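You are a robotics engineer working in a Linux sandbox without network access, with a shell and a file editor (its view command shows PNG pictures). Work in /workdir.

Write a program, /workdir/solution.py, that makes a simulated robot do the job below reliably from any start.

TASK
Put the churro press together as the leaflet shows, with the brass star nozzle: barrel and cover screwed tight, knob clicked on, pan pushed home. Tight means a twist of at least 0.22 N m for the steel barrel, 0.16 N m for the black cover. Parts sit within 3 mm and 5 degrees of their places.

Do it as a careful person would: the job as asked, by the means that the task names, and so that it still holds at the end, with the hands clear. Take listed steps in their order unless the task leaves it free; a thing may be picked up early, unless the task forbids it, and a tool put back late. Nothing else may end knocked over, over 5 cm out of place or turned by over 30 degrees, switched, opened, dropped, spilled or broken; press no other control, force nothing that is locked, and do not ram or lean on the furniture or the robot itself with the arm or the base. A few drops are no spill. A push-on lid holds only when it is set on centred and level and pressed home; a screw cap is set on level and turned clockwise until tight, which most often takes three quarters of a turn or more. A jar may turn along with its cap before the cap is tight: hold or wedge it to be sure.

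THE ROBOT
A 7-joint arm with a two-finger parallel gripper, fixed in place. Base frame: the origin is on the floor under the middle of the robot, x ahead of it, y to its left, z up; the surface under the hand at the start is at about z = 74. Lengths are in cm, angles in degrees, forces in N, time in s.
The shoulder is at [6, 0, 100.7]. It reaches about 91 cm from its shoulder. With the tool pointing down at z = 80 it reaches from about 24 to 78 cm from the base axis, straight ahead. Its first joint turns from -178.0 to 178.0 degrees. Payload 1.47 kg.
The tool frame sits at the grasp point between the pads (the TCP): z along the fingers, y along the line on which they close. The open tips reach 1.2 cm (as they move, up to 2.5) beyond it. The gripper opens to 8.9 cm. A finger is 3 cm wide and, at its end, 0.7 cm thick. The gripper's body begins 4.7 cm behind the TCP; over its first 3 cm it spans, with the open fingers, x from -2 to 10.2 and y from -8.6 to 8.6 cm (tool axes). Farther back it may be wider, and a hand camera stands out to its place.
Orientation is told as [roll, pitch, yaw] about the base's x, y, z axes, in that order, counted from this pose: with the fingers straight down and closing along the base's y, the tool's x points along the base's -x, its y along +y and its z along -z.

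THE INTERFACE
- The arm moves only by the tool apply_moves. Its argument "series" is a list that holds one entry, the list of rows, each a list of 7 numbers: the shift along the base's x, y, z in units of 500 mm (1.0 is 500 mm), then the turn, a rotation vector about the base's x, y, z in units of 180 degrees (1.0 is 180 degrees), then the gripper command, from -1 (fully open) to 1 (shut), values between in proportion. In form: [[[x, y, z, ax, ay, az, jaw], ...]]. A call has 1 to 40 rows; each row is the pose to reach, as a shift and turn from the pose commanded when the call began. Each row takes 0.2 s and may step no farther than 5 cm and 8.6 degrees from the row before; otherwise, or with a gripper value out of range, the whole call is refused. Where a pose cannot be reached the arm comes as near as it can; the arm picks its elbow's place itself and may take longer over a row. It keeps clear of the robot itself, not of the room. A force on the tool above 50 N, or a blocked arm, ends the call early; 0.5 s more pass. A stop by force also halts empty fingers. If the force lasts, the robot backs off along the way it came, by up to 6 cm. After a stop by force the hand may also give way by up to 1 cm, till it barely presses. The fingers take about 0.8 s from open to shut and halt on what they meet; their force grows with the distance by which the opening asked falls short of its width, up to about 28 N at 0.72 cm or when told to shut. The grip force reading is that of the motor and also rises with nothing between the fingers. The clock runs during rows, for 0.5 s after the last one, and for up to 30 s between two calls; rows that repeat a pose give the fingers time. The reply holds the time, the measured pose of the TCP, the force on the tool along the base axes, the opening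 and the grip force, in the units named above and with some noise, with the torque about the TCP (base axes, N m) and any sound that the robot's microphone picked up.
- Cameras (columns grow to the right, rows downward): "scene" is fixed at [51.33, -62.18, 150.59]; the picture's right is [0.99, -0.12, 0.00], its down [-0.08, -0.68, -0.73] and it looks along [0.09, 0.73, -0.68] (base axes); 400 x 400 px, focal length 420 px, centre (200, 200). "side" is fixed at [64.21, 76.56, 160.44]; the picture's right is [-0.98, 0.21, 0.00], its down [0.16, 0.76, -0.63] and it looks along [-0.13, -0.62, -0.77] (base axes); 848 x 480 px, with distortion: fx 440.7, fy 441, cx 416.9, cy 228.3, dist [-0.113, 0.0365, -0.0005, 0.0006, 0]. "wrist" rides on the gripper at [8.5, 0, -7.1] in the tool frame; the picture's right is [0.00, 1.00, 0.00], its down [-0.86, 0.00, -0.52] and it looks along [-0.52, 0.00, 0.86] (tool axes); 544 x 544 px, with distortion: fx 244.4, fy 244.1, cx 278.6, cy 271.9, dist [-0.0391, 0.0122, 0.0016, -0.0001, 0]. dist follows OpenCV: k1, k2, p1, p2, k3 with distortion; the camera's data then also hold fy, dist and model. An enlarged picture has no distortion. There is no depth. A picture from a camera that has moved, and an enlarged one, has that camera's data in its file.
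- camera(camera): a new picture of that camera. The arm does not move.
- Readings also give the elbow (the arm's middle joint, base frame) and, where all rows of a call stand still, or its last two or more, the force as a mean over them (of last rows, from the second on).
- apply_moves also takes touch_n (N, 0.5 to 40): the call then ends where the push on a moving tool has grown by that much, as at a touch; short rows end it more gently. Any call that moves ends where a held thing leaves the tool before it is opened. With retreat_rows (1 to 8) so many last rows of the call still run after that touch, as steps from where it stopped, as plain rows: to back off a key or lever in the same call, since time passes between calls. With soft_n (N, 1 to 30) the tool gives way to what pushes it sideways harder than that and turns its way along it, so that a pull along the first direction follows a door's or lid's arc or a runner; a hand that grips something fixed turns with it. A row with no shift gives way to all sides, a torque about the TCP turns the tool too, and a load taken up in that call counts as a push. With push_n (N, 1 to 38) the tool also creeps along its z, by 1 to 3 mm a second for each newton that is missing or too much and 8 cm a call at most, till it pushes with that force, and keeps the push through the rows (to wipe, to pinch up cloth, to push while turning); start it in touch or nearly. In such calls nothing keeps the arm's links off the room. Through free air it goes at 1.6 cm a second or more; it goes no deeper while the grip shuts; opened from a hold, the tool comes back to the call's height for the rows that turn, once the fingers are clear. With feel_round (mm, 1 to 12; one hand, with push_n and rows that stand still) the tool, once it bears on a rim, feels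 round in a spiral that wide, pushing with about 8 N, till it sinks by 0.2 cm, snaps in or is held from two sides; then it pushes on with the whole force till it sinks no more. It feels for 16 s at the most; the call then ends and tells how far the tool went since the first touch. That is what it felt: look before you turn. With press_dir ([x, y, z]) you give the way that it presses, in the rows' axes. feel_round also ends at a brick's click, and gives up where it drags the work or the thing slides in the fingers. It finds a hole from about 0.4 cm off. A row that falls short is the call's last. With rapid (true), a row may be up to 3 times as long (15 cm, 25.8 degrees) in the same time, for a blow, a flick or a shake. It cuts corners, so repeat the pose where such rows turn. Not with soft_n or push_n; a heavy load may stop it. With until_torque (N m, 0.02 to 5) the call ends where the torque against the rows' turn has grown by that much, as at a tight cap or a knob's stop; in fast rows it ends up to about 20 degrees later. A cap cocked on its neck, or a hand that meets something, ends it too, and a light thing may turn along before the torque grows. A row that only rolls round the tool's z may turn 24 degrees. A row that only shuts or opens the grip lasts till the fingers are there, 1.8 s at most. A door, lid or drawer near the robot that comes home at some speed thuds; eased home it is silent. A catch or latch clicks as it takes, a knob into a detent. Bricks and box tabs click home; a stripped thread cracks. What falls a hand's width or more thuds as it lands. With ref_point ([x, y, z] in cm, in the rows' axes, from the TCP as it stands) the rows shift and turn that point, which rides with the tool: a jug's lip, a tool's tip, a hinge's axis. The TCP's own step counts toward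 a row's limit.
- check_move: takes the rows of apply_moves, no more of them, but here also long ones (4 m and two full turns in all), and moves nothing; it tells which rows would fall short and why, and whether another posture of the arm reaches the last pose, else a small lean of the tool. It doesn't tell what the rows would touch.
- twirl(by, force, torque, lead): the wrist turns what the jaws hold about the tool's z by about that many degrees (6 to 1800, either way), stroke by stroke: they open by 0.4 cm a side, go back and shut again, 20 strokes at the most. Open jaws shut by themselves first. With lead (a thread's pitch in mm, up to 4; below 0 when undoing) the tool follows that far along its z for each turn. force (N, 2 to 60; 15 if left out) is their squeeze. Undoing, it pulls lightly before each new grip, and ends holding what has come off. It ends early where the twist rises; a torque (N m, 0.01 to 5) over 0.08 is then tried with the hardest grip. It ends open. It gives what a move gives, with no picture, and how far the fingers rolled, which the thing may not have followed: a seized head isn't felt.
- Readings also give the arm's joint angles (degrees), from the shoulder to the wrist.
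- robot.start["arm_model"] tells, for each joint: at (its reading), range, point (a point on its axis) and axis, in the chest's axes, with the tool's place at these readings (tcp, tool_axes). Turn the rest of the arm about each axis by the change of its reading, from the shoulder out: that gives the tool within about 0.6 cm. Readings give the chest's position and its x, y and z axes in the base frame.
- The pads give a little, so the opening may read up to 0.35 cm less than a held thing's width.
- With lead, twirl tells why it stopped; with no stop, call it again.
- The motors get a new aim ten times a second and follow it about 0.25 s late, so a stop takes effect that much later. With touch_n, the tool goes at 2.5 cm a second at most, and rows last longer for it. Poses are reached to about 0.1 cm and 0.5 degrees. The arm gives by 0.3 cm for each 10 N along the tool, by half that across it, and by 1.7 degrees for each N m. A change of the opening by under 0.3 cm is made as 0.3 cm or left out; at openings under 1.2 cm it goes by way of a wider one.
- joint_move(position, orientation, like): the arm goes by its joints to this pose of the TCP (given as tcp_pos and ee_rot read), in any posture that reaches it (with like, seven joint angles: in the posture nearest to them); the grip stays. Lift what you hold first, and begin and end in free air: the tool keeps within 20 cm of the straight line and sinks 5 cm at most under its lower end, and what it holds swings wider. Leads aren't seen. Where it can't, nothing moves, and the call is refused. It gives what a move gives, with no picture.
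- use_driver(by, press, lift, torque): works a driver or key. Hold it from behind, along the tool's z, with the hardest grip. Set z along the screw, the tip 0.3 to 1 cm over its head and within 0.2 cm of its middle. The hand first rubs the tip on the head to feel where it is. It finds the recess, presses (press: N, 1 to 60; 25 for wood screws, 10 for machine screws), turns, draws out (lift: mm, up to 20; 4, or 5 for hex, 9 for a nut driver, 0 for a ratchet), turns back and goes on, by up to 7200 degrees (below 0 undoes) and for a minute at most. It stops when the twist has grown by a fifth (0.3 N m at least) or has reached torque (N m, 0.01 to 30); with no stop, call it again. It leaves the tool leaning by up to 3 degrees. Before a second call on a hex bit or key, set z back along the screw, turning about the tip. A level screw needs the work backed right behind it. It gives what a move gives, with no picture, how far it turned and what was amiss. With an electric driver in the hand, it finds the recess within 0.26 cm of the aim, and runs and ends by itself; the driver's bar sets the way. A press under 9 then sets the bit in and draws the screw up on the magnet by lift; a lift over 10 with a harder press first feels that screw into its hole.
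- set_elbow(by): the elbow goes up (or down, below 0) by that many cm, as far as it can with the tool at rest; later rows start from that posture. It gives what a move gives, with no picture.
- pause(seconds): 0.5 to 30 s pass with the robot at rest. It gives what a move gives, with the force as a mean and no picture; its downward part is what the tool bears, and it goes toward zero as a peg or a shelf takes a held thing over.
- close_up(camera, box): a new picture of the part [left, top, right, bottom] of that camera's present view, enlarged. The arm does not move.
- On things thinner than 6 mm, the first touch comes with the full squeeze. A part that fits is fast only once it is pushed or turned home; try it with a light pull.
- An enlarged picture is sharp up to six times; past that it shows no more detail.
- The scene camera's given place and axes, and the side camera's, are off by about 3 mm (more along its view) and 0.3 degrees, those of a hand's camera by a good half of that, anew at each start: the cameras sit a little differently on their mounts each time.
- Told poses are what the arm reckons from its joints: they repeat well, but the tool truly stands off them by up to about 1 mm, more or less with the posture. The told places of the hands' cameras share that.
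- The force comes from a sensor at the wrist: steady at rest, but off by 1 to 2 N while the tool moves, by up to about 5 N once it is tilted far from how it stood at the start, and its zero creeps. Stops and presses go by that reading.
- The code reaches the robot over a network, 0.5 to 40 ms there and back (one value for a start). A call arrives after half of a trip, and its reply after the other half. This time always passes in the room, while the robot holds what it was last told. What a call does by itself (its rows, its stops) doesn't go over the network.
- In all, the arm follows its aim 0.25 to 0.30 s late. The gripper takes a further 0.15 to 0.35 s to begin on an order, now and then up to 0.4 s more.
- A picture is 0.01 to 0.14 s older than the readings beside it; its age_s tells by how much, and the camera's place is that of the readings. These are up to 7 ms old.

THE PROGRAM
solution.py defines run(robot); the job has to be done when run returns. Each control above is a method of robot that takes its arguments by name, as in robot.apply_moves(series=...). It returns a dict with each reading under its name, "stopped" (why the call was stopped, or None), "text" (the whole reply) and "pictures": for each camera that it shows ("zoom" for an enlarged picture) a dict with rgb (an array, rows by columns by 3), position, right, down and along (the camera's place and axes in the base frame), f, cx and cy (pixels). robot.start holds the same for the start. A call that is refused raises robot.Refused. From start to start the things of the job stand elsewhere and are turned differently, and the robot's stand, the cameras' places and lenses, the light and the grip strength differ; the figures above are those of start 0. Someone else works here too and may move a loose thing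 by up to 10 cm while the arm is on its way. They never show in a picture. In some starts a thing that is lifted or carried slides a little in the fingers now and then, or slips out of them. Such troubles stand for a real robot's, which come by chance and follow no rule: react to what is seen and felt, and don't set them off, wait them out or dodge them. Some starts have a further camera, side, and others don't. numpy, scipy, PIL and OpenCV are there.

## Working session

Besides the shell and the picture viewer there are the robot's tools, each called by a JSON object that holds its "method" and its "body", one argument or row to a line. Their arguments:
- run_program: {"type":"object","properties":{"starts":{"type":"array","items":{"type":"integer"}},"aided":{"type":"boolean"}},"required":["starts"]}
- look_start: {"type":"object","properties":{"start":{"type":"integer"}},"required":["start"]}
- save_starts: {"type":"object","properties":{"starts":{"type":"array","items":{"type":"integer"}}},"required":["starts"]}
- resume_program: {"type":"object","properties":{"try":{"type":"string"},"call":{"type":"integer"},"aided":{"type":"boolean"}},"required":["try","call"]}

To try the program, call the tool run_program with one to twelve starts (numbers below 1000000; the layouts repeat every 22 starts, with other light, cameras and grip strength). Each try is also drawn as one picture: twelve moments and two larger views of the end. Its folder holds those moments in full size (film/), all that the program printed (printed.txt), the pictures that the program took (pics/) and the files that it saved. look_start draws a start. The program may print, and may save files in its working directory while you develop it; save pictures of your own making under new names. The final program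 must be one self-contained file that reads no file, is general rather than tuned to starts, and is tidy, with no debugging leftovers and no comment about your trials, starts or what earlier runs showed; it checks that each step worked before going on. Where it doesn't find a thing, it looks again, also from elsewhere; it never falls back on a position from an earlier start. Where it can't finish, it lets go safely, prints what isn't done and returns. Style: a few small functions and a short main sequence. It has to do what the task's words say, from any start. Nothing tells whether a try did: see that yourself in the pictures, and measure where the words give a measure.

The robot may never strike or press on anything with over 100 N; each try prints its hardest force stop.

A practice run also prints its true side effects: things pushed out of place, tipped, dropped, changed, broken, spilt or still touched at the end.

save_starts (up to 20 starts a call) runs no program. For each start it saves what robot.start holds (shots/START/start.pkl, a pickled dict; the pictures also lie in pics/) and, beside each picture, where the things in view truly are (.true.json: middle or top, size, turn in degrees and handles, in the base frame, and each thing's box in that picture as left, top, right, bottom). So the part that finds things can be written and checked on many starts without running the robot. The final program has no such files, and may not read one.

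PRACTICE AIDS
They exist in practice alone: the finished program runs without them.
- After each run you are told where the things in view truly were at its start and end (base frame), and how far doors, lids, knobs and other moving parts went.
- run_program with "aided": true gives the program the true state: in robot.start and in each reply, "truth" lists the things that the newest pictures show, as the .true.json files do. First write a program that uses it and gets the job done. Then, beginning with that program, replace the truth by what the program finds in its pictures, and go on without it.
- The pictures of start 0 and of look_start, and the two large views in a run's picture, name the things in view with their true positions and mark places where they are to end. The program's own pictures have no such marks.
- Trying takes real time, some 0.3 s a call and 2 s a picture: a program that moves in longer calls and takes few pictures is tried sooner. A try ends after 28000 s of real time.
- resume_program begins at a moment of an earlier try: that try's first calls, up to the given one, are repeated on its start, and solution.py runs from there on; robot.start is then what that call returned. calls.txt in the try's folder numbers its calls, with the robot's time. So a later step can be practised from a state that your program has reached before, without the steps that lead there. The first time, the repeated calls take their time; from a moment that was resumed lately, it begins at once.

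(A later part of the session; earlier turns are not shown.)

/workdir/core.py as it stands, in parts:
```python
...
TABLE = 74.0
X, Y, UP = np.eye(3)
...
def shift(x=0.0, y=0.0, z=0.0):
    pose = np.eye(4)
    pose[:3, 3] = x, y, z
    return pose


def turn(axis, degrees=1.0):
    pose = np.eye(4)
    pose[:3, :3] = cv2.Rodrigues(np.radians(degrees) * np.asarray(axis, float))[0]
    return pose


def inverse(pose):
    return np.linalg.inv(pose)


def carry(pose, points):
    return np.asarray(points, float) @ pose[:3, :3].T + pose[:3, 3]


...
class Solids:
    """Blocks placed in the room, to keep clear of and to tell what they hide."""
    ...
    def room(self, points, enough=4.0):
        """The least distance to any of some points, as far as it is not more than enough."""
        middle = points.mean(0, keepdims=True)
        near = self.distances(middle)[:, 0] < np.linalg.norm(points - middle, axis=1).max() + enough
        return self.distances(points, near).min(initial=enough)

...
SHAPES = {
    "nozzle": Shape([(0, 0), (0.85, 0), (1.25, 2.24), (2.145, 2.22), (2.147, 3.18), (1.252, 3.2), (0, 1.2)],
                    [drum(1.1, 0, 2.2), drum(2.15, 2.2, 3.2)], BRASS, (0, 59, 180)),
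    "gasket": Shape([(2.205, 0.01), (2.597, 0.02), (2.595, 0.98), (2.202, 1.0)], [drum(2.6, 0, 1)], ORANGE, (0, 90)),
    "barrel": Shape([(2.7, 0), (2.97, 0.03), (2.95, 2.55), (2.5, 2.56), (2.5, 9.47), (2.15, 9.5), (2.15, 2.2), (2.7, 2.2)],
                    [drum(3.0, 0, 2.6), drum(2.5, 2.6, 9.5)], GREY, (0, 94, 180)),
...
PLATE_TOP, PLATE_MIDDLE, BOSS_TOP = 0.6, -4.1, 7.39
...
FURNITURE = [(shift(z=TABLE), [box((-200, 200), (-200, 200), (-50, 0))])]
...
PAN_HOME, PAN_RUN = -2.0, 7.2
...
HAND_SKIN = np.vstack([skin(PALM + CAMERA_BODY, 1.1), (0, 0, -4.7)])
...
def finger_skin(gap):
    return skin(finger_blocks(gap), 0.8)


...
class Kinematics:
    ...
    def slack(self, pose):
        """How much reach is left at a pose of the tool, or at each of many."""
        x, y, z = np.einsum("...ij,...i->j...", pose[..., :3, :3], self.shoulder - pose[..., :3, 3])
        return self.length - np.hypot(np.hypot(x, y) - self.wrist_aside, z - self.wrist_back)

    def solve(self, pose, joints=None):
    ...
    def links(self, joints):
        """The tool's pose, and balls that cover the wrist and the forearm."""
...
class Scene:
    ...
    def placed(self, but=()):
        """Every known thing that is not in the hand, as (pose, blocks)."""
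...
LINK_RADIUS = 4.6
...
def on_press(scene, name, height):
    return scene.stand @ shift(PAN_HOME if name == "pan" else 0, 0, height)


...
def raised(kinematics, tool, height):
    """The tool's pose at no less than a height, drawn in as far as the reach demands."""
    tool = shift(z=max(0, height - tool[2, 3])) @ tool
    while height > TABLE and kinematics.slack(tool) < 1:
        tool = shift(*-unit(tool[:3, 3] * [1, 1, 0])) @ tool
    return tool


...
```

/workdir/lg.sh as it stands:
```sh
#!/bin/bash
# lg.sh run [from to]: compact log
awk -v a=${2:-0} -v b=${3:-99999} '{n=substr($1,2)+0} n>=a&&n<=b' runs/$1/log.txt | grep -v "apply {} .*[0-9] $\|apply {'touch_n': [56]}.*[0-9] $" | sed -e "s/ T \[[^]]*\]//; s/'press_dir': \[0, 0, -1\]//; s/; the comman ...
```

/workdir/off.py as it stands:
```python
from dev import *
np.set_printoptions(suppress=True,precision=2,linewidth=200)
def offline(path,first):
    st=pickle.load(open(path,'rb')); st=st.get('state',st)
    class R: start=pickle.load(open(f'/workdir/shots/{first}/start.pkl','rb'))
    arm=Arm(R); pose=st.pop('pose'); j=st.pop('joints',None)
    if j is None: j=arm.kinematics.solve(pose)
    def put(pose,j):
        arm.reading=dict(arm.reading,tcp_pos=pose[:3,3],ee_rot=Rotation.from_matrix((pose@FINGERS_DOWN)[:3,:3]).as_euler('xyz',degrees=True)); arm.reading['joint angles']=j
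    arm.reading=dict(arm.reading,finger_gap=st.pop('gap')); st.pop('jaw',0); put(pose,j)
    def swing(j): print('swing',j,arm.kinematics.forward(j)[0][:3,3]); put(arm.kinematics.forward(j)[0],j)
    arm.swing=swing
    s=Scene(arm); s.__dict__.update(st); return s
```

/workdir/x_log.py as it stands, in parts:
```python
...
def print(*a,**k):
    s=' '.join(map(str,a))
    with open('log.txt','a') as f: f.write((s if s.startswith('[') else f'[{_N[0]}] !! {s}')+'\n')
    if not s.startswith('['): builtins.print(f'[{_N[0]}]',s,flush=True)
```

```bash
cd /workdir; ./lg.sh 031_start3 0 100; echo; ./lg.sh 031_start7 0 80
```

```text
[8] STOCK {'nozzle': (46.7, 22.4, 0, 0.7), 'gasket': (65.1, 49.5, 0, 0.69), 'barrel': (65.4, 35.9, 94, 0.58), 'plunger': (69.0, 23.8, 0, 0.72), 'cover': (79.5, 1.3, 0, 0.81), 
[12] measure stand 1.00 at [65.69 9.93 81.11] d [-0.44 0.29 -0.28] 
[14] measure stand 1.00 at [65.85 9.75 81.17] d [-0.28 0.11 -0.22] 
[16] measure stand 1.00 at [66. 9.9 81.19] d [-0.13 0.26 -0.2 ] 
[16] CAL [-0.16 0.09 -0.22] [65.85 9.93 74. ] 0.06 leaflet [88.93 10.43]
[16] == move nozzle cpu 23 t 39.4
[20] inspect nozzle 0.71 mid [46.72 22.85 75.55] tilt 0 moved [ 0.07 0.43 -0.05] was 0
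[20] PLAN nozzle cost 1.7 final True from [46.72 22.85 73.95] tilt 0 pick[lean 0 cam 30] put[lean 0 cam 15] goal [65.85 9.93 79.19] tcp [ 0. -0. 4.74] open 5.9
[24] measure nozzle 0.99 at [46.7 22.92 73.95] d [-0.02 0.07 -0. ] turn [ 0. -0. -0.01]
[29] == fit nozzle cpu 24 t 58.1
[31] joint {} [61.98 8.74 97.13] F [-0.2 -0.1 -0.1] gap 2.01 2.4 heard: thud, thud | stopped: the held thing left the tool
[31] !! Setback: the arm was stopped on its way: the held thing left the tool
[32] pause {'seconds': 2} [61.98 8.82 97.1 ] F [ 0. -0.1 0.1] gap 0.0 22.9 
[32] == move nozzle cpu 24 t 63.4
[36] inspect nozzle 0.54 mid [56.78 5.03 75.49] tilt 175 moved [-0.03 -0.16 -0.71] was 0
[37] inspect nozzle 0.54 mid [56.79 5.04 75.46] tilt 176 moved [-0.03 -0.15 -0.73] was 0
[38] inspect nozzle 0.03 mid [65.38 10.08 80.79] tilt 0 moved [-0.46 0.15 0. ] was 0
[41] inspect nozzle 0.44 mid [56.8 5.23 76.18] tilt 180 moved [0.02 0.2 0.7 ] was 175
[41] PLAN nozzle cost 29.3 final False from [56.8 5.23 77.78] tilt 180 pick[lean 0 cam 0] put[lean 0 cam 15] goal [42. 8. 77.2] tcp [-0. 0. 0.66] open 5.9
[45] measure nozzle 0.83 at [56.76 5.29 77.68] d [-0.05 0.06 -0.1 ] 
[54] measure nozzle held 0.76 at [42. 7.97 80.01] d [0.06 0. 0.16] turn [0.51 2.02 0. ]
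[55] apply {'touch_n': 4} [42.02 8.03 77.54] F [ 0. 0. -1.3] gap 4.23 27.4 
[56] apply {'touch_n': 3} [42.06 8.01 76.74] F [ 0. -0.3 0.3] gap 4.23 27.7 TOUCH
[58] == move nozzle cpu 28 t 93.4
[62] inspect nozzle 0.52 mid [42.04 7.93 75.58] tilt 180 moved [ 0.04 -0.07 -0.02] was 180
[62] PLAN nozzle cost 33.5 final False from [42.04 7.93 77.18] tilt 180 pick[lean 0 cam 15] put[lean 0 cam 15] goal [42. 8. 77.2] tcp [-1. 0. 0.66] open 5.9
[66] measure nozzle 0.78 at [42.05 7.99 77.15] d [ 0.01 0.06 -0.03] turn [ 0. -0. 0.02]
[73] measure nozzle held 0.80 at [41.95 7.95 80.27] d [-0.02 0. -0.02] turn [0.19 1.81 0. ]
[74] apply {'touch_n': 4} [43.01 8.3 77.28] F [-0.1 -0.1 -1.2] gap 4.23 27.6 
[75] apply {'touch_n': 3} [43.03 8.27 76.57] F [ 0.3 0. -0.3] gap 4.23 27.7 TOUCH
[77] == move nozzle cpu 30 t 117.8
[81] inspect nozzle 0.51 mid [41.99 7.93 75.57] tilt 180 moved [-0.01 -0.07 -0.03] was 180
[81] PLAN nozzle cost 36.5 final False from [41.99 7.93 77.17] tilt 180 pick[lean 0 cam 15] put[lean 0 cam 15] goal [42. 8. 77.2] tcp [-1. 0. 0.66] open 5.9
[85] measure nozzle 0.78 at [41.97 8. 77.17] d [-0.02 0.07 -0. ] 
[92] measure nozzle held 0.80 at [41.92 7.98 80.21] d [-0.05 0.01 -0.01] turn [ 0.63 1.93 -0. ]
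[93] apply {'touch_n': 4} [43.08 8.24 77.29] F [ 0.2 0. -1. ] gap 4.23 27.5 
[94] apply {'touch_n': 3} [43.02 8.3 76.5 ] F [ 0.2 0.1 -0.2] gap 4.23 27.8 TOUCH
[96] == move nozzle cpu 33 t 142.4
[100] inspect nozzle 0.54 mid [42.03 7.93 75.57] tilt 180 moved [ 0.03 -0.07 -0.03] was 180
[100] PLAN nozzle cost 39.5 final False from [42.03 7.93 77.17] tilt 180 pick[lean 0 cam 15] put[lean 0 cam 15] goal [42. 8. 77.2] tcp [-1. 0. 0.66] open 5.9

[8] STOCK {'nozzle': (57.6, 39.6, 0, 0.68), 'gasket': (47.5, 25.0, 0, 0.6), 'barrel': (74.3, 24.1, 94, 0.5), 'plunger': (69.8, -15.7, 0, 0.63), 'cover': (66.7, -38.7, 0, 0.82)
[12] measure stand 1.00 at [66. 0.02 80.94] d [-0.32 -0.14 -0.45] 
[14] measure stand 1.00 at [66.06 0.04 81.03] d [-0.26 -0.12 -0.36] 
[16] measure stand 1.00 at [66.09 -0.04 81.04] d [-0.23 -0.2 -0.35] 
[16] CAL [-0.03 0.18 -0.35] [66.05 0.01 74. ] -0.05 leaflet [84. -1.5]
[16] == move nozzle cpu 22 t 38.7
[20] inspect nozzle 0.69 mid [57.32 39.62 75.58] tilt 0 moved [-0.24 0.01 -0.02] was 0
[20] PLAN nozzle cost 1.8 final True from [57.32 39.62 73.98] tilt 0 pick[lean 0 cam 30] put[lean 0 cam -0] goal [66.05 0.01 79.19] tcp [ 0. -0. 4.74] open 5.9
[24] measure nozzle 0.98 at [57.35 39.61 73.99] d [ 0.03 -0.01 0.01] turn [ 0. -0. -0.]
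[29] == fit nozzle cpu 23 t 58.3
[32] joint {} [62.03 0.01 97.13] F [ 0.1 -0.2 0.3] gap 1.85 1.9 heard: thud | stopped: the held thing left the tool
[32] !! Setback: the arm was stopped on its way: the held thing left the tool
[33] pause {'seconds': 2} [62.06 0.06 97.12] F [-0.1 -0.2 0.5] gap 0.0 22.7 
[33] == move nozzle cpu 23 t 64.5
[37] inspect nozzle 0.35 mid [42.7 -7.93 75.59] tilt 180 moved [-0.02 -0.01 -0.01] was 180
[38] inspect nozzle 0.43 mid [42.65 -7.98 75.45] tilt 177 moved [-0.06 -0.06 -0.15] was 180
[39] inspect nozzle 0.44 mid [42.65 -7.97 75.46] tilt 177 moved [-0.06 -0.06 -0.14] was 180
[40] inspect nozzle 0.43 mid [42.65 -7.98 75.45] tilt 177 moved [-0.07 -0.06 -0.15] was 180
[41] inspect nozzle 0.04 mid [65.54 0.68 80.77] tilt 0 moved [-0.51 0.67 -0.02] was 0
[44] inspect nozzle 0.53 mid [42.79 -7.87 75.58] tilt 180 moved [0.14 0.1 0.12] was 177
[44] PLAN nozzle cost 30.3 final False from [42.79 -7.87 77.18] tilt 180 pick[lean 0 cam -15] put[lean 0 cam -15] goal [42. -8. 77.2] tcp [-1. 0. 0.66] open 5.9
[48] measure nozzle 0.73 at [42.75 -7.94 77.13] d [-0.04 -0.08 -0.05] 
[55] measure nozzle held 0.76 at [41.99 -7.94 80.28] d [ 0.02 -0.05 -0.1 ] turn [ 0.28 1.43 -0. ]
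[56] apply {'touch_n': 4} [43.02 -8.32 77.23] F [ 0.2 0. -0.6] gap 4.25 27.1 
[57] apply {'touch_n': 3} [43.04 -8.39 76.44] F [ 0.2 0.2 -0.2] gap 4.25 27.5 TOUCH
[59] == move nozzle cpu 27 t 94.2
[63] inspect nozzle 0.51 mid [42.02 -7.99 75.54] tilt 180 moved [ 0.02 0.01 -0.06] was 180
[63] !! Setback: no way to take the nozzle.
[64] pause {'seconds': 2} [45.95 -8.74 95.02] F [0. 0.3 0.2] gap 5.87 0.1 
[64] == move nozzle cpu 29 t 100.7
[67] inspect nozzle 0.52 mid [42.02 -7.98 75.59] tilt 180 moved [0. 0. 0.05] was 180
[67] PLAN nozzle cost 36.6 final False from [42.02 -7.98 77.19] tilt 180 pick[lean 0 cam 15] put[lean 0 cam 15] goal [42. -8. 77.2] tcp [-1. 0. 0.66] open 5.9
[71] measure nozzle 0.72 at [41.92 -8.02 77.09] d [-0.1 -0.04 -0.1 ] turn [ 0. -0. 0.03]
[78] measure nozzle held 0.78 at [42.04 -7.94 80.3 ] d [ 0.08 0. -0.13] turn [-0.01 1.67 0. ]
[79] apply {'touch_n': 4} [42.89 -7.77 77.22] F [ 0.1 0.1 -0.9] gap 4.25 27.7 
[80] apply {'touch_n': 3} [42.94 -7.78 76.47] F [-0.5 0.3 0.5] gap 4.25 28.2 TOUCH
```

View /workdir/runs/031_start3/film.png

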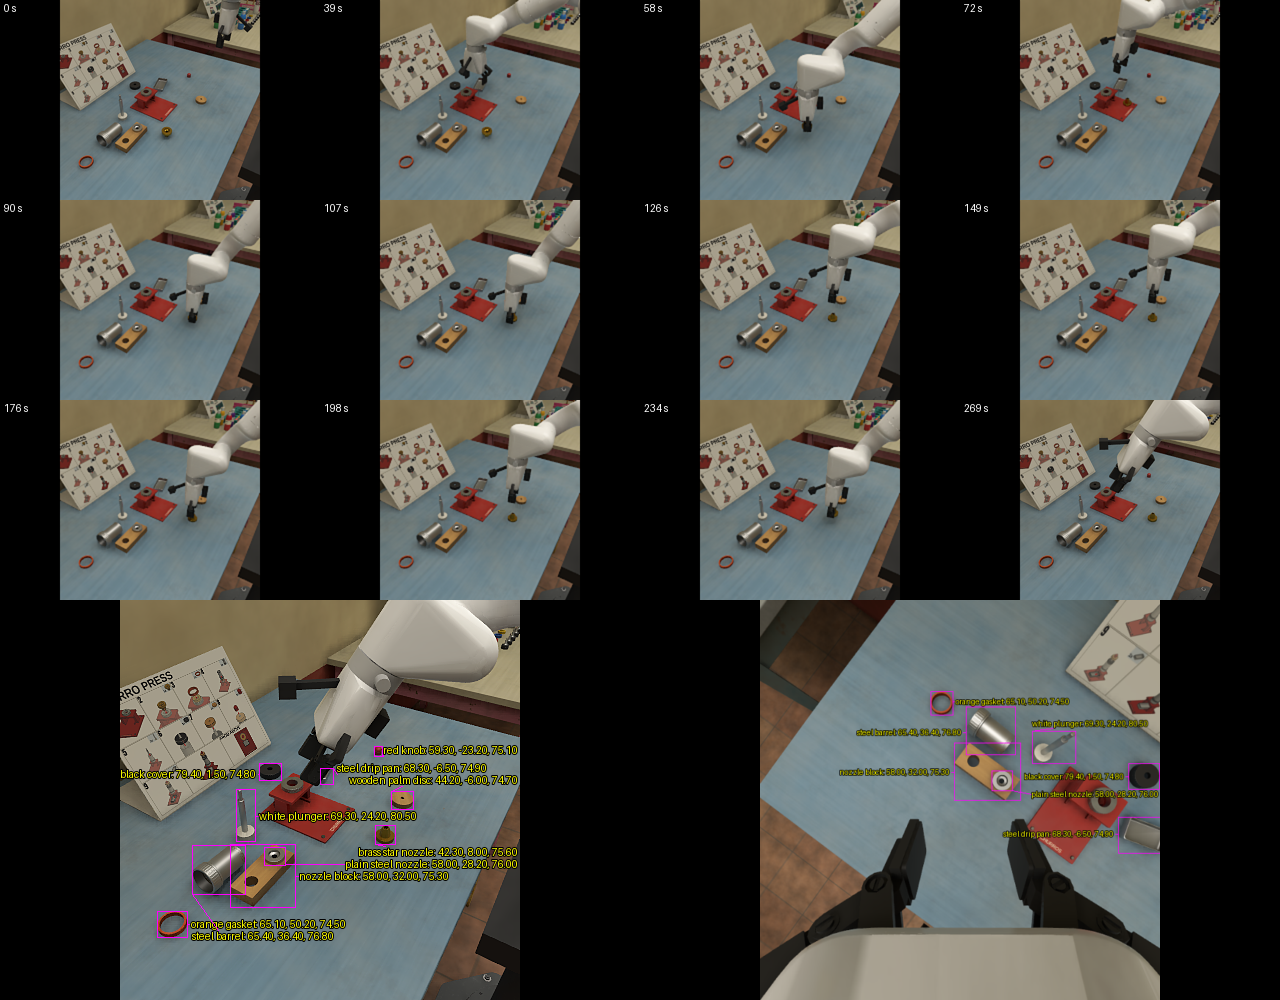

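```bash
cd /workdir && ./lg.sh 031_start4 105 180; echo; ./lg.sh 031_start5 108 140;  ./lg.sh 031_start5 300 380
```

```text
[105] apply {'touch_n': 3} [41.03 31.82 78.01] F [ 0.3 -0.1 -2.5] gap 4.85 28.1 TOUCH
[107] == move barrel cpu 42 t 205.1
[111] inspect barrel 0.35 mid [40.01 31.92 76.91] tilt 94 moved [ 0.01 -0.08 0.08] was 94
[111] PLAN barrel cost 15.5 final False from [35.27 31.91 77.24] tilt 94 pick[lean 34 cam 0] put[lean 60 cam -30] goal [38. 30. 74.] tcp [-0.69 0. 7.7 ] open 6.6
[116] measure barrel 0.78 at [35.44 31.96 77.24] d [ 0.16 0.04 -0. ] turn [ 0. -0. -0.12]
[124] joint {} [37.72 29.87 87.84] F [-0.1 0.5 -1.1] gap 3.48 1.2 stopped: the held thing left the tool
[124] !! Setback: the arm was stopped on its way: the held thing left the tool
[125] pause {'seconds': 2} [37.72 29.91 87.86] F [ 0.4 0.4 -0.7] gap 0.0 16.2 
[125] == move barrel cpu 48 t 235.1
[130] inspect barrel 0.12 mid [37.16 25.15 76.83] tilt 94 moved [3.39 1.27 0. ] was 94
[131] inspect barrel 0.16 mid [47.46 18.19 76.81] tilt 93 moved [-0.78 -2.04 -0.02] was 94
[132] inspect barrel 0.13 mid [36.7 25.04 76.82] tilt 94 moved [ 2.92 1.16 -0. ] was 94
[133] inspect barrel 0.17 mid [47.46 18.22 76.84] tilt 93 moved [-0.78 -2.01 0.01] was 94
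[134] inspect barrel 0.02 mid [65.05 20.62 85.66] tilt 0 moved [-0.91 0.59 0.01] was 0
[137] inspect barrel 0.12 mid [47.18 85.88 76.81] tilt 90 moved [ 0.04 -0.34 -0.01] was 94
[138] inspect barrel 0.12 mid [47.18 85.9 76.79] tilt 90 moved [ 0.04 -0.32 -0.04] was 94
[139] inspect barrel 0.04 mid [65.58 20.59 85.64] tilt 0 moved [-0.38 0.56 -0.01] was 0
[143] inspect barrel 0.45 mid [34.63 26.83 78.84] tilt 0 moved [ 0.04 -0.06 0.09] was 0
[144] inspect barrel 0.43 mid [34.63 26.83 78.83] tilt 0 moved [ 0.04 -0.06 0.08] was 0
[145] inspect barrel 0.44 mid [34.63 26.83 78.84] tilt 0 moved [ 0.04 -0.06 0.08] was 0
[146] inspect barrel 0.45 mid [34.62 26.83 78.84] tilt 0 moved [ 0.04 -0.06 0.09] was 0
[147] inspect barrel 0.02 mid [65.68 19.83 85.65] tilt 0 moved [-0.27 -0.2 0. ] was 0
[151] inspect barrel 0.42 mid [34.7 26.67 78.73] tilt 0 moved [ 0.08 -0.16 -0.11] was 0
[151] PLAN barrel cost 1.2 final True from [34.71 26.67 73.98] tilt 0 pick[lean 0 cam 30] put[lean 0 cam 14] goal [65.96 20.03 80.9 ] tcp [ 0. -0. 8.09] open 6.6
[155] measure barrel 0.80 at [34.79 26.72 74.19] d [0.09 0.05 0.21] 
[160] == fit barrel cpu 59 t 273.7
[165] measure barrel held 0.82 at [62.07 19.13 84.48] d [-0.02 -0.15 -0.06] turn [-0.35 -0.01 -0. ]
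[166] measure gasket 0.85 at [65.93 20.16 81.39] d [-0.03 0.13 0. ] turn [ 0. -0. -0.04]
[170] apply {'touch_n': 4} [66.02 19.98 89.31] F [ 0. -0.9 -2.3] gap 4.85 26.8 TOUCH
[171] apply {'push_n': 6, , 'feel_round': 3} [66.02 19.98 89.28] F [ 3.3 -2.1 4.6] gap 4.85 27.1 went: [0.0, -0.01, -0.03]
[172] apply {'push_n': 6, , 'feel_round': 3} [65.96 20.02 89.23] F [6. 2.6 3.5] gap 4.85 27.0 went: [-0.04, 0.02, -0.05]
[174] joint {} [65.26 19.9 91.01] F [ 0.5 1.3 -0.2] gap 4.85 27.9 stops so far: 1, the hardest at 54 N | stopped: the force on the tool passed its limit at 54 N (the readings 
[174] !! Setback: the arm was stopped on its way: the force on the tool passed its limit at 54 N (the readings are from after the stop)
[175] pause {'seconds': 2} [65.26 19.89 91.01] F [1.2 1.8 0.3] gap 4.85 27.5 stops so far: 1, the hardest at 54 N
[177] joint {} [65.05 19.76 93.86] F [ 0.1 -0.1 3.6] gap 3.8 1.1 stops so far: 2, the hardest at 84 N | stopped: the force on the tool passed its limit at 84 N (the readings a
[177] !! Stopped: the arm was stopped on its way: the force on the tool passed its limit at 84 N (the readings are from after the stop)
[177] !! Not done: barrel, plunger, cover, disc, knob, pan.

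[108] apply {'touch_n': 4} [39.67 18.74 82.33] F [ 0.3 0.3 -2. ] gap 4.8 27.6 
[109] apply {'touch_n': 3} [39.71 18.78 81.56] F [0.3 0.4 0. ] gap 4.8 27.5 TOUCH
[111] == move barrel cpu 49 t 198.9
[116] inspect barrel 0.42 mid [40. 17.99 78.75] tilt 0 moved [ 0. -0.01 0. ] was 0
[116] PLAN barrel cost 1.3 final True from [40. 17.99 74. ] tilt 0 pick[lean 0 cam 30] put[lean 0 cam -0] goal [65.93 4.89 80.9 ] tcp [ 0. -0. 8.09] open 6.6
[120] measure barrel 0.65 at [40.5 19.43 74.07] d [0.49 1.44 0.07] turn [ 0. -0. 0.05]
[126] !! Setback: the fingers missed the barrel.
[127] pause {'seconds': 2} [40.57 19.4 86.23] F [0.3 0.2 0.6] gap 6.6 0.1 
[127] == move barrel cpu 50 t 222.7
[130] STOCK {'barrel': (43.2, 27.5, 0, 0.68)}
[131] inspect barrel 0.46 mid [43.17 27.44 78.77] tilt 0 moved [ 0. -0.02 0.02] was 0
[131] PLAN barrel cost 0.7 final True from [43.18 27.44 74.02] tilt 0 pick[lean 0 cam 30] put[lean 0 cam 30] goal [65.93 4.89 80.9 ] tcp [ 0. -0. 8.09] open 6.6
[135] measure barrel 0.77 at [43.18 27.46 73.99] d [ 0. 0.01 -0.03] 
[140] == fit barrel cpu 51 t 238.9
[302] inspect pan 0.41 mid [ 60.15 -18.03 74.81] tilt 0 moved [ 0.15 -0.03 -0.09] was 0
[302] PLAN pan cost 7.2 final True from [ 60.15 -18.03 73.91] tilt 0 pick[lean 50 cam -15] put[lean 50 cam -0] goal [63.93 4.89 74.6 ] tcp [-3.73 0. 2.85] open 7.0
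[308] measure pan 0.73 at [ 60.13 -18.03 73.88] d [-0.02 -0.01 -0.03] 
[313] == fit pan cpu 68 t 673.0
[313] !! Setback: no clear way for the arm.
[314] pause {'seconds': 2} [ 56.51 -17.12 79.76] F [0.2 0. 0. ] gap 5.39 27.9 
[317] apply {'touch_n': 4} [ 56.35 -15.12 77.72] F [0.1 0.3 0.5] gap 5.39 27.5 
[318] apply {'touch_n': 3} [ 56.44 -15.19 76.77] F [ 0. -0.1 1. ] gap 5.39 27.7 TOUCH
[320] == move pan cpu 68 t 685.8
[326] inspect pan 0.52 mid [ 59.97 -16. 74.61] tilt 2 moved [-0.03 0. -0.29] was 0
[326] PLAN pan cost 7.6 final True from [ 59.99 -15.96 74.09] tilt 7 pick[lean 20 cam -12] put[lean 20 cam 180] goal [63.93 4.89 74.6 ] tcp [ 3.88 -0. 2.96] open 7.0
[331] measure pan 0.69 at [ 60.02 -16.03 73.83] d [ 0.02 -0.05 0.12] 
[336] == fit pan cpu 71 t 706.2
[336] !! Setback: no clear way for the arm.
[337] pause {'seconds': 2} [ 63.91 -16.48 80.19] F [0.2 0.1 0.7] gap 5.49 27.3 
[340] apply {'touch_n': 4} [ 63.84 -16.5 78.08] F [0.2 0. 0.6] gap 5.49 27.3 
[341] apply {'touch_n': 3} [ 63.86 -16.5 77.21] F [ 0.1 -0.1 1.8] gap 5.49 27.1 TOUCH
[343] == move pan cpu 72 t 718.7
[348] inspect pan 0.41 mid [ 60.08 -15.94 74.79] tilt 0 moved [ 0.07 -0.04 -0.43] was 7
[348] PLAN pan cost 9.3 final True from [ 60.08 -15.91 74.26] tilt 8 pick[lean 50 cam -12] put[lean 50 cam -0] goal [63.93 4.89 74.6 ] tcp [-3.73 0. 2.85] open 7.0
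[354] measure pan 0.64 at [ 60. -15.94 73.92] d [-0.08 -0. 0.03] 
[359] == fit pan cpu 76 t 740.7
[363] measure pan held 0.58 at [53.68 4.86 77.48] d [-0.05 0.02 0.05] turn [ 0.49 -1.19 -0.13]
[364] apply {'touch_n': 5} [52.96 4.94 77.98] F [-0.1 0.2 1.3] gap 5.55 27.8 TOUCH
[365] apply {'touch_n': 12} [53.95 4.95 77.94] F [-0.2 0.3 0.7] gap 5.55 28.0 TOUCH
[366] apply {'touch_n': 2} [53.94 4.96 77.94] F [-0.2 0.6 2.1] gap 5.55 28.1 TOUCH
[367] apply {'touch_n': 5} [53.95 4.95 77.94] F [-0.4 0.5 1.5] gap 5.55 27.9 TOUCH
[368] apply {'touch_n': 12} [53.96 4.99 77.93] F [-0.5 0.4 0.8] gap 5.55 27.5 TOUCH
[368] !! Setback: the pan does not go home.
[369] pause {'seconds': 2} [53.93 4.97 77.95] F [-0.6 0.4 2.3] gap 5.55 28.2 
[370] apply {'touch_n': 10} [50.97 4.99 78.21] F [0.1 0.3 0.5] gap 5.55 27.7 
[371] !! Stopped: no clear way for the arm.
[371] !! Not done: pan.
```

View /workdir/runs/031_start4/film.png

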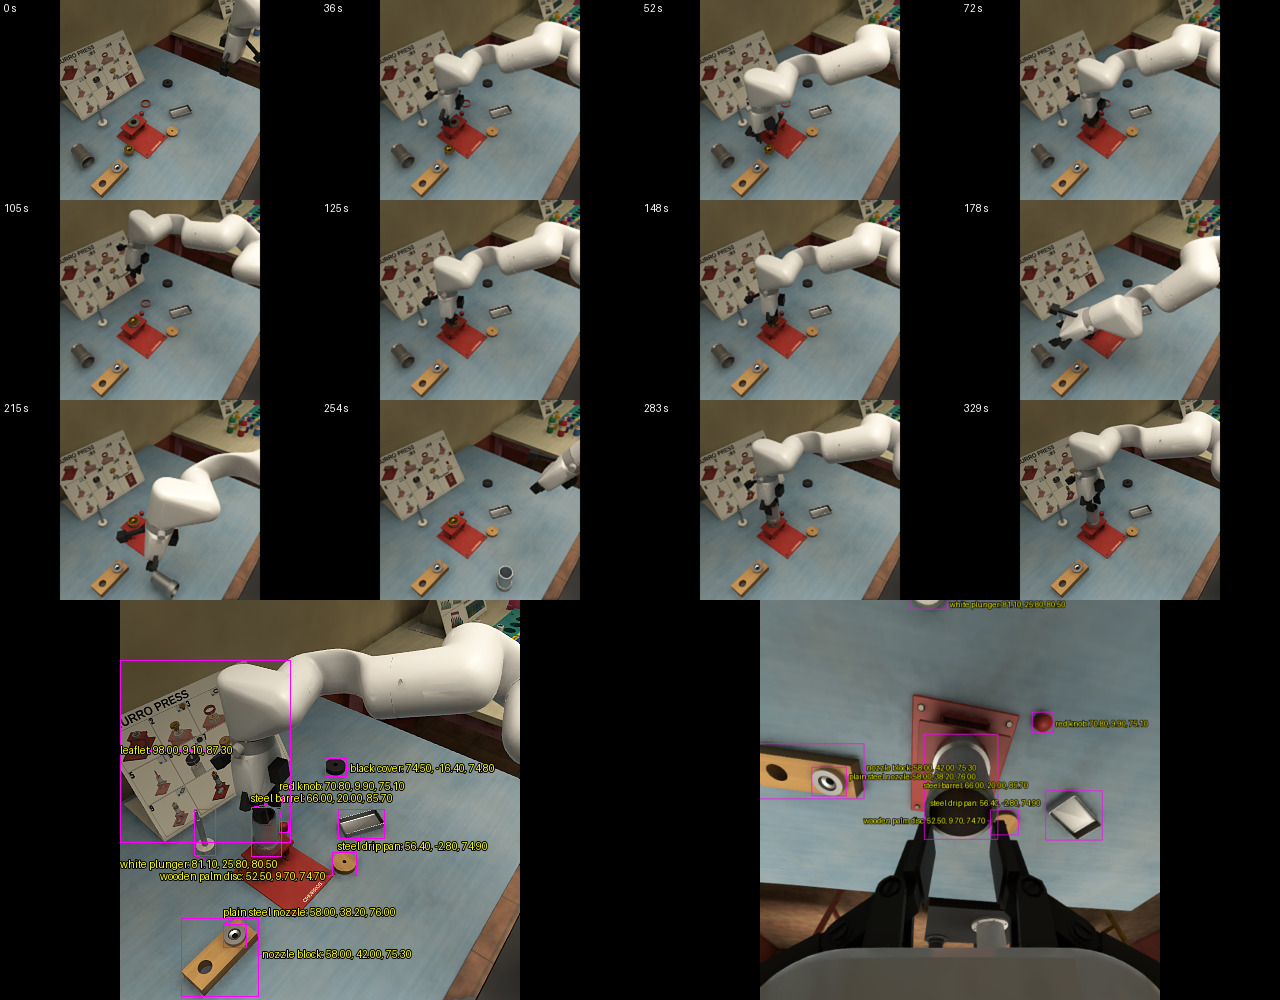

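```bash
cd /workdir && cat dev.py | head -30; cat > t1.py <<'E'
from off import *
import core
def why(s,tool):
    arm,k=s.arm,s.arm.kinematics
    print('solve',k.solve(tool), 'slack',k.slack(tool),'from',arm.joints)
    for height in (TABLE,88,100,109):
        poses=[raised(k,arm.pose,height),raised(k,tool,height),tool]
        way=[arm.joints,k.solve(poses[0],arm.joints),k.solve(poses[1]),k.solve(tool)]
        print(height,*way[1:],sep='\n   ')
        if any(j is None for j in way): continue
        near = Solids(FURNITURE + s.placed())
        for a,b in zip(way,way[1:]):
            pts=np.vstack([HAND_SKIN,finger_skin(round(arm.gap,1)),carry(s.in_hand,SHAPES[s.held].skin)])
            print('    ',np.array([[near.room(carry(k.links(j)[0],pts)),near.room(k.links(j)[1],10)-LINK_RADIUS] for j in np.linspace(a,b,10)]).T.round(1).tolist())
for f,st in (('031_start5/s313',5),('031_start5/s336',5),('031_start2/s261',2)):
    s=offline(f'runs/{f}.pkl',st)
    goal=on_press(s,'pan',PLATE_TOP)
    if (goal@inverse(s.in_hand))[0,3]>goal[0,3]: goal=goal@turn(UP,180)
    why(s,shift(*3*UP-(PAN_RUN+3)*s.stand[:3,0])@goal@inverse(s.in_hand))
E
python3 t1.py
```

```text
from core import *
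import pickle,json,time,glob,re
np.set_printoptions(suppress=True,precision=3,linewidth=160)
NAMES={'brass star nozzle':'nozzle','orange gasket':'gasket','white plunger':'plunger','wooden palm disc':'disc','steel drip pan':'pan','steel barrel':'barrel','black cover':'cover','red knob':'knob','nozzle block':'nozzle block'}
def truth(i):
    T={}
    for c in ['scene','wrist','side']:
        for t in json.load(open(f'shots/{i%22}/pics/000_{c}.true.json'))['things']:
            if t['name'] in NAMES: T[NAMES[t['name']]]=t
    return T
def pose_of(r):
    pose = shift(*r["tcp_pos"]); pose[:3, :3] = Rotation.from_euler("xyz", r["ee_rot"], degrees=True).as_matrix(); return pose @ FINGERS_DOWN
def draw(im,view,shape,pose,solids=None,col=(0,255,0),k=1):
    for u in view.outline(shape,pose,solids)[1]: cv2.circle(im,tuple(np.int32(((u+.5)*k-.5)*16)),10,col,-1,cv2.LINE_AA,4)
def bgr(view,k=1): return cv2.resize(np.uint8(np.clip(view.image[:,:,::-1],0,255)),None,fx=k,fy=k)
def grid(ims,cols,out,size=None):
    if size: ims=[cv2.resize(i,(size,size),interpolation=cv2.INTER_AREA) for i in ims]
    ims=list(ims)
    while len(ims)%cols: ims.append(np.zeros_like(ims[0]))
    cv2.imwrite(out,np.vstack([np.hstack(ims[i:i+cols]) for i in range(0,len(ims),cols)]))
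class FakeArm:
    gap=8.88
    def show(s,r):
        s.r=r; v=View.of(r['pictures']['wrist'],np.zeros(3)); s.pose=v.camera@turn(UP,-90)@turn(Y,CAMERA_LEAN)@shift(*-CAMERA)
    def ask(s,*a,**k): return s.r
solve [ 20.38  23.88  -7.76 162.34   9.92 -55.28   5.4 ] slack 41.99479685948034 from [-29.3  30.5   7.9 145.5  -5.2 -45.5  -4.4]
74.0
   [-29.41  30.64   7.9  145.41  -5.32 -45.57  -4.36]
   [ 20.38  23.88  -7.76 162.34   9.92 -55.28   5.4 ]
   [ 20.38  23.88  -7.76 162.34   9.92 -55.28   5.4 ]
     [[2.9, 2.9, 2.9, 2.9, 2.9, 2.9, 2.9, 2.9, 2.9, 2.9], [5.4, 5.4, 5.4, 5.4, 5.4, 5.4, 5.4, 5.4, 5.4, 5.4]]
     [[2.9, 2.7, 2.6, 2.5, 2.4, 1.8, 0.8, 1.4, 2.5, 3.0], [5.4, 5.4, 5.4, 5.4, 5.4, 5.4, 5.4, 5.4, 5.4, 5.4]]
     [[3.0, 3.0, 3.0, 3.0, 3.0, 3.0, 3.0, 3.0, 3.0, 3.0], [5.4, 5.4, 5.4, 5.4, 5.4, 5.4, 5.4, 5.4, 5.4, 5.4]]
88
   [-31.06  13.03   8.35 148.94 -10.28 -31.99   2.09]
   [  3.24   1.69  12.48 165.86  20.1  -38.23  -6.  ]
   [ 20.38  23.88  -7.76 162.34   9.92 -55.28   5.4 ]
     [[2.9, 3.8, 4.0, 4.0, 4.0, 4.0, 4.0, 4.0, 4.0, 4.0], [5.4, 5.4, 5.4, 5.4, 5.4, 5.4, 5.4, 5.4, 5.4, 5.4]]
     [[4.0, 4.0, 4.0, 4.0, 4.0, 4.0, 2.7, 2.2, 3.1, 4.0], [5.4, 5.4, 5.4, 5.4, 5.4, 5.4, 5.4, 5.4, 5.4, 5.4]]
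     [[4.0, 4.0, 3.8, 3.7, 3.7, 3.5, 3.4, 3.5, 3.6, 3.0], [5.4, 5.4, 5.4, 5.4, 5.4, 5.4, 5.4, 5.4, 5.4, 5.4]]
100
   [ 13.93  -9.82 -33.95 146.5   -3.99  -8.26  -3.34]
   [ -5.37 -27.67   4.38 160.33 -41.39  -3.66  42.  ]
   [ 20.38  23.88  -7.76 162.34   9.92 -55.28   5.4 ]
     [[2.9, 4.0, 4.0, 4.0, 4.0, 4.0, 4.0, 4.0, 4.0, 4.0], [5.4, 5.4, 5.4, 5.4, 5.4, 5.4, 5.4, 5.4, 5.4, 5.4]]
     [[4.0, 4.0, 4.0, 4.0, 4.0, 4.0, 4.0, 4.0, 4.0, 4.0], [5.4, 5.4, 5.4, 5.4, 5.4, 5.4, 5.4, 5.4, 5.4, 5.4]]
     [[4.0, 3.7, 3.5, 3.6, 3.4, 3.4, 3.1, 2.4, 2.8, 3.0], [5.4, 5.4, 5.4, 5.4, 5.4, 5.4, 5.4, 5.4, 5.4, 5.4]]
109
   [-12.91 -17.39  -5.05 138.48  11.04   8.89 -13.95]
   [  6.48 -37.23  -0.5  152.72 -18.77  15.44  21.88]
   [ 20.38  23.88  -7.76 162.34   9.92 -55.28   5.4 ]
     [[2.9, 4.0, 4.0, 4.0, 4.0, 4.0, 4.0, 4.0, 4.0, 4.0], [5.4, 5.4, 5.4, 5.4, 5.4, 5.4, 5.4, 5.4, 5.4, 5.4]]
     [[4.0, 4.0, 4.0, 4.0, 4.0, 4.0, 4.0, 4.0, 4.0, 4.0], [5.4, 5.4, 5.4, 5.4, 5.4, 5.4, 5.4, 5.4, 5.4, 5.4]]
     [[4.0, 4.0, 4.0, 2.0, 1.4, 1.1, 1.5, 1.5, 2.2, 3.0], [5.4, 5.4, 5.4, 5.4, 5.4, 5.4, 5.4, 5.4, 5.4, 5.4]]
solve [   5.42    5.     -1.28  150.92  -17.93    4.34 -158.09] slack 36.295527567312995 from [-12.2  52.8  -1.9  63.7  -5.4  81.8   0.9]
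74.0
   [-12.14  53.04  -1.9   63.33  -5.43  81.99   0.87]
   [   5.42    5.     -1.28  150.92  -17.93    4.34 -158.09]
   [   5.42    5.     -1.28  150.92  -17.93    4.34 -158.09]
     [[2.8, 2.8, 2.8, 2.8, 2.8, 2.8, 2.8, 2.8, 2.7, 2.7], [5.4, 5.4, 5.4, 5.4, 5.4, 5.4, 5.4, 5.4, 5.4, 5.4]]
     [[2.7, 2.4, 2.0, 1.6, -1.3, 1.3, 0.6, 1.9, 0.6, 3.0], [5.4, 5.4, 5.4, 5.4, 5.1, 4.4, 5.4, 5.4, 5.4, 5.4]]
     [[3.0, 3.0, 3.0, 3.0, 3.0, 3.0, 3.0, 3.0, 3.0, 3.0], [5.4, 5.4, 5.4, 5.4, 5.4, 5.4, 5.4, 5.4, 5.4, 5.4]]
88
   [-12.09  49.25  -1.92  57.12  -5.45  91.93  -0.11]
   [   6.77   -8.1    -0.25  149.21   -6.98   19.13 -167.2 ]
   [   5.42    5.     -1.28  150.92  -17.93    4.34 -158.09]
     [[2.8, 3.6, 4.0, 4.0, 4.0, 4.0, 4.0, 4.0, 4.0, 4.0], [5.4, 5.4, 5.4, 5.4, 5.4, 5.4, 5.4, 5.4, 5.4, 5.4]]
     [[4.0, 4.0, 4.0, 3.2, -0.8, 2.2, -0.2, 2.3, 1.9, 4.0], [5.4, 5.4, 5.4, 5.4, 5.4, 5.4, 5.4, 5.4, 5.4, 5.4]]
     [[4.0, 4.0, 3.8, 3.7, 3.6, 3.4, 3.3, 3.4, 3.5, 3.0], [5.4, 5.4, 5.4, 5.4, 5.4, 5.4, 5.4, 5.4, 5.4, 5.4]]
100
   [-11.98  45.25  -1.96  44.32  -5.82 108.66  -1.79]
   [   7.51  -20.34   -0.18  138.56   -3.87   41.98 -170.16]
   [   5.42    5.     -1.28  150.92  -17.93    4.34 -158.09]
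     [[2.8, 4.0, 4.0, 4.0, 4.0, 4.0, 4.0, 4.0, 4.0, 4.0], [5.4, 5.4, 5.4, 5.4, 5.4, 5.4, 5.4, 5.4, 5.4, 5.4]]
     [[4.0, 4.0, 4.0, 4.0, 4.0, 4.0, 4.0, 4.0, 3.8, 4.0], [5.4, 5.4, 5.4, 5.4, 5.4, 5.4, 5.4, 5.4, 5.4, 5.4]]
     [[4.0, 3.6, 3.0, 2.4, 2.2, 2.4, 2.5, 2.7, 2.9, 3.0], [5.4, 5.4, 5.4, 5.4, 5.4, 5.4, 5.4, 5.4, 5.4, 5.4]]
109
   [-11.59  34.64  -1.97  46.78  -6.41 116.77  -2.58]
   [   7.72  -22.84   -0.15  125.79   -3.18   57.25 -171.  ]
   [   5.42    5.     -1.28  150.92  -17.93    4.34 -158.09]
     [[2.8, 4.0, 4.0, 4.0, 4.0, 4.0, 4.0, 4.0, 4.0, 4.0], [5.4, 5.4, 5.4, 5.4, 5.4, 5.4, 5.4, 5.4, 5.4, 5.4]]
     [[4.0, 4.0, 4.0, 4.0, 4.0, 4.0, 4.0, 4.0, 4.0, 4.0], [5.4, 5.4, 5.4, 5.4, 5.4, 5.4, 5.4, 5.4, 5.4, 5.4]]
     [[4.0, 4.0, 4.0, 2.1, 0.6, 0.4, 1.0, 1.5, 2.2, 3.0], [5.4, 5.4, 5.4, 5.4, 5.4, 5.4, 5.4, 5.4, 5.4, 5.4]]
solve None slack 38.88434121643788 from [-26.9  43.9  -2.7  82.7 -23.1  73.5 -43.9]
74.0
   [-26.85  43.99  -2.7   82.67 -23.12  73.52 -43.96]
   None
   None
88
   [-26.45  37.81  -2.68  79.3  -22.47  82.45 -47.46]
   None
   None
100
   [-25.88  34.63  -2.71  65.2  -22.48  98.62 -53.62]
   None
   None
109
   [-25.34  36.97  -2.77  46.95 -24.01 113.49 -59.61]
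   None
   None
```

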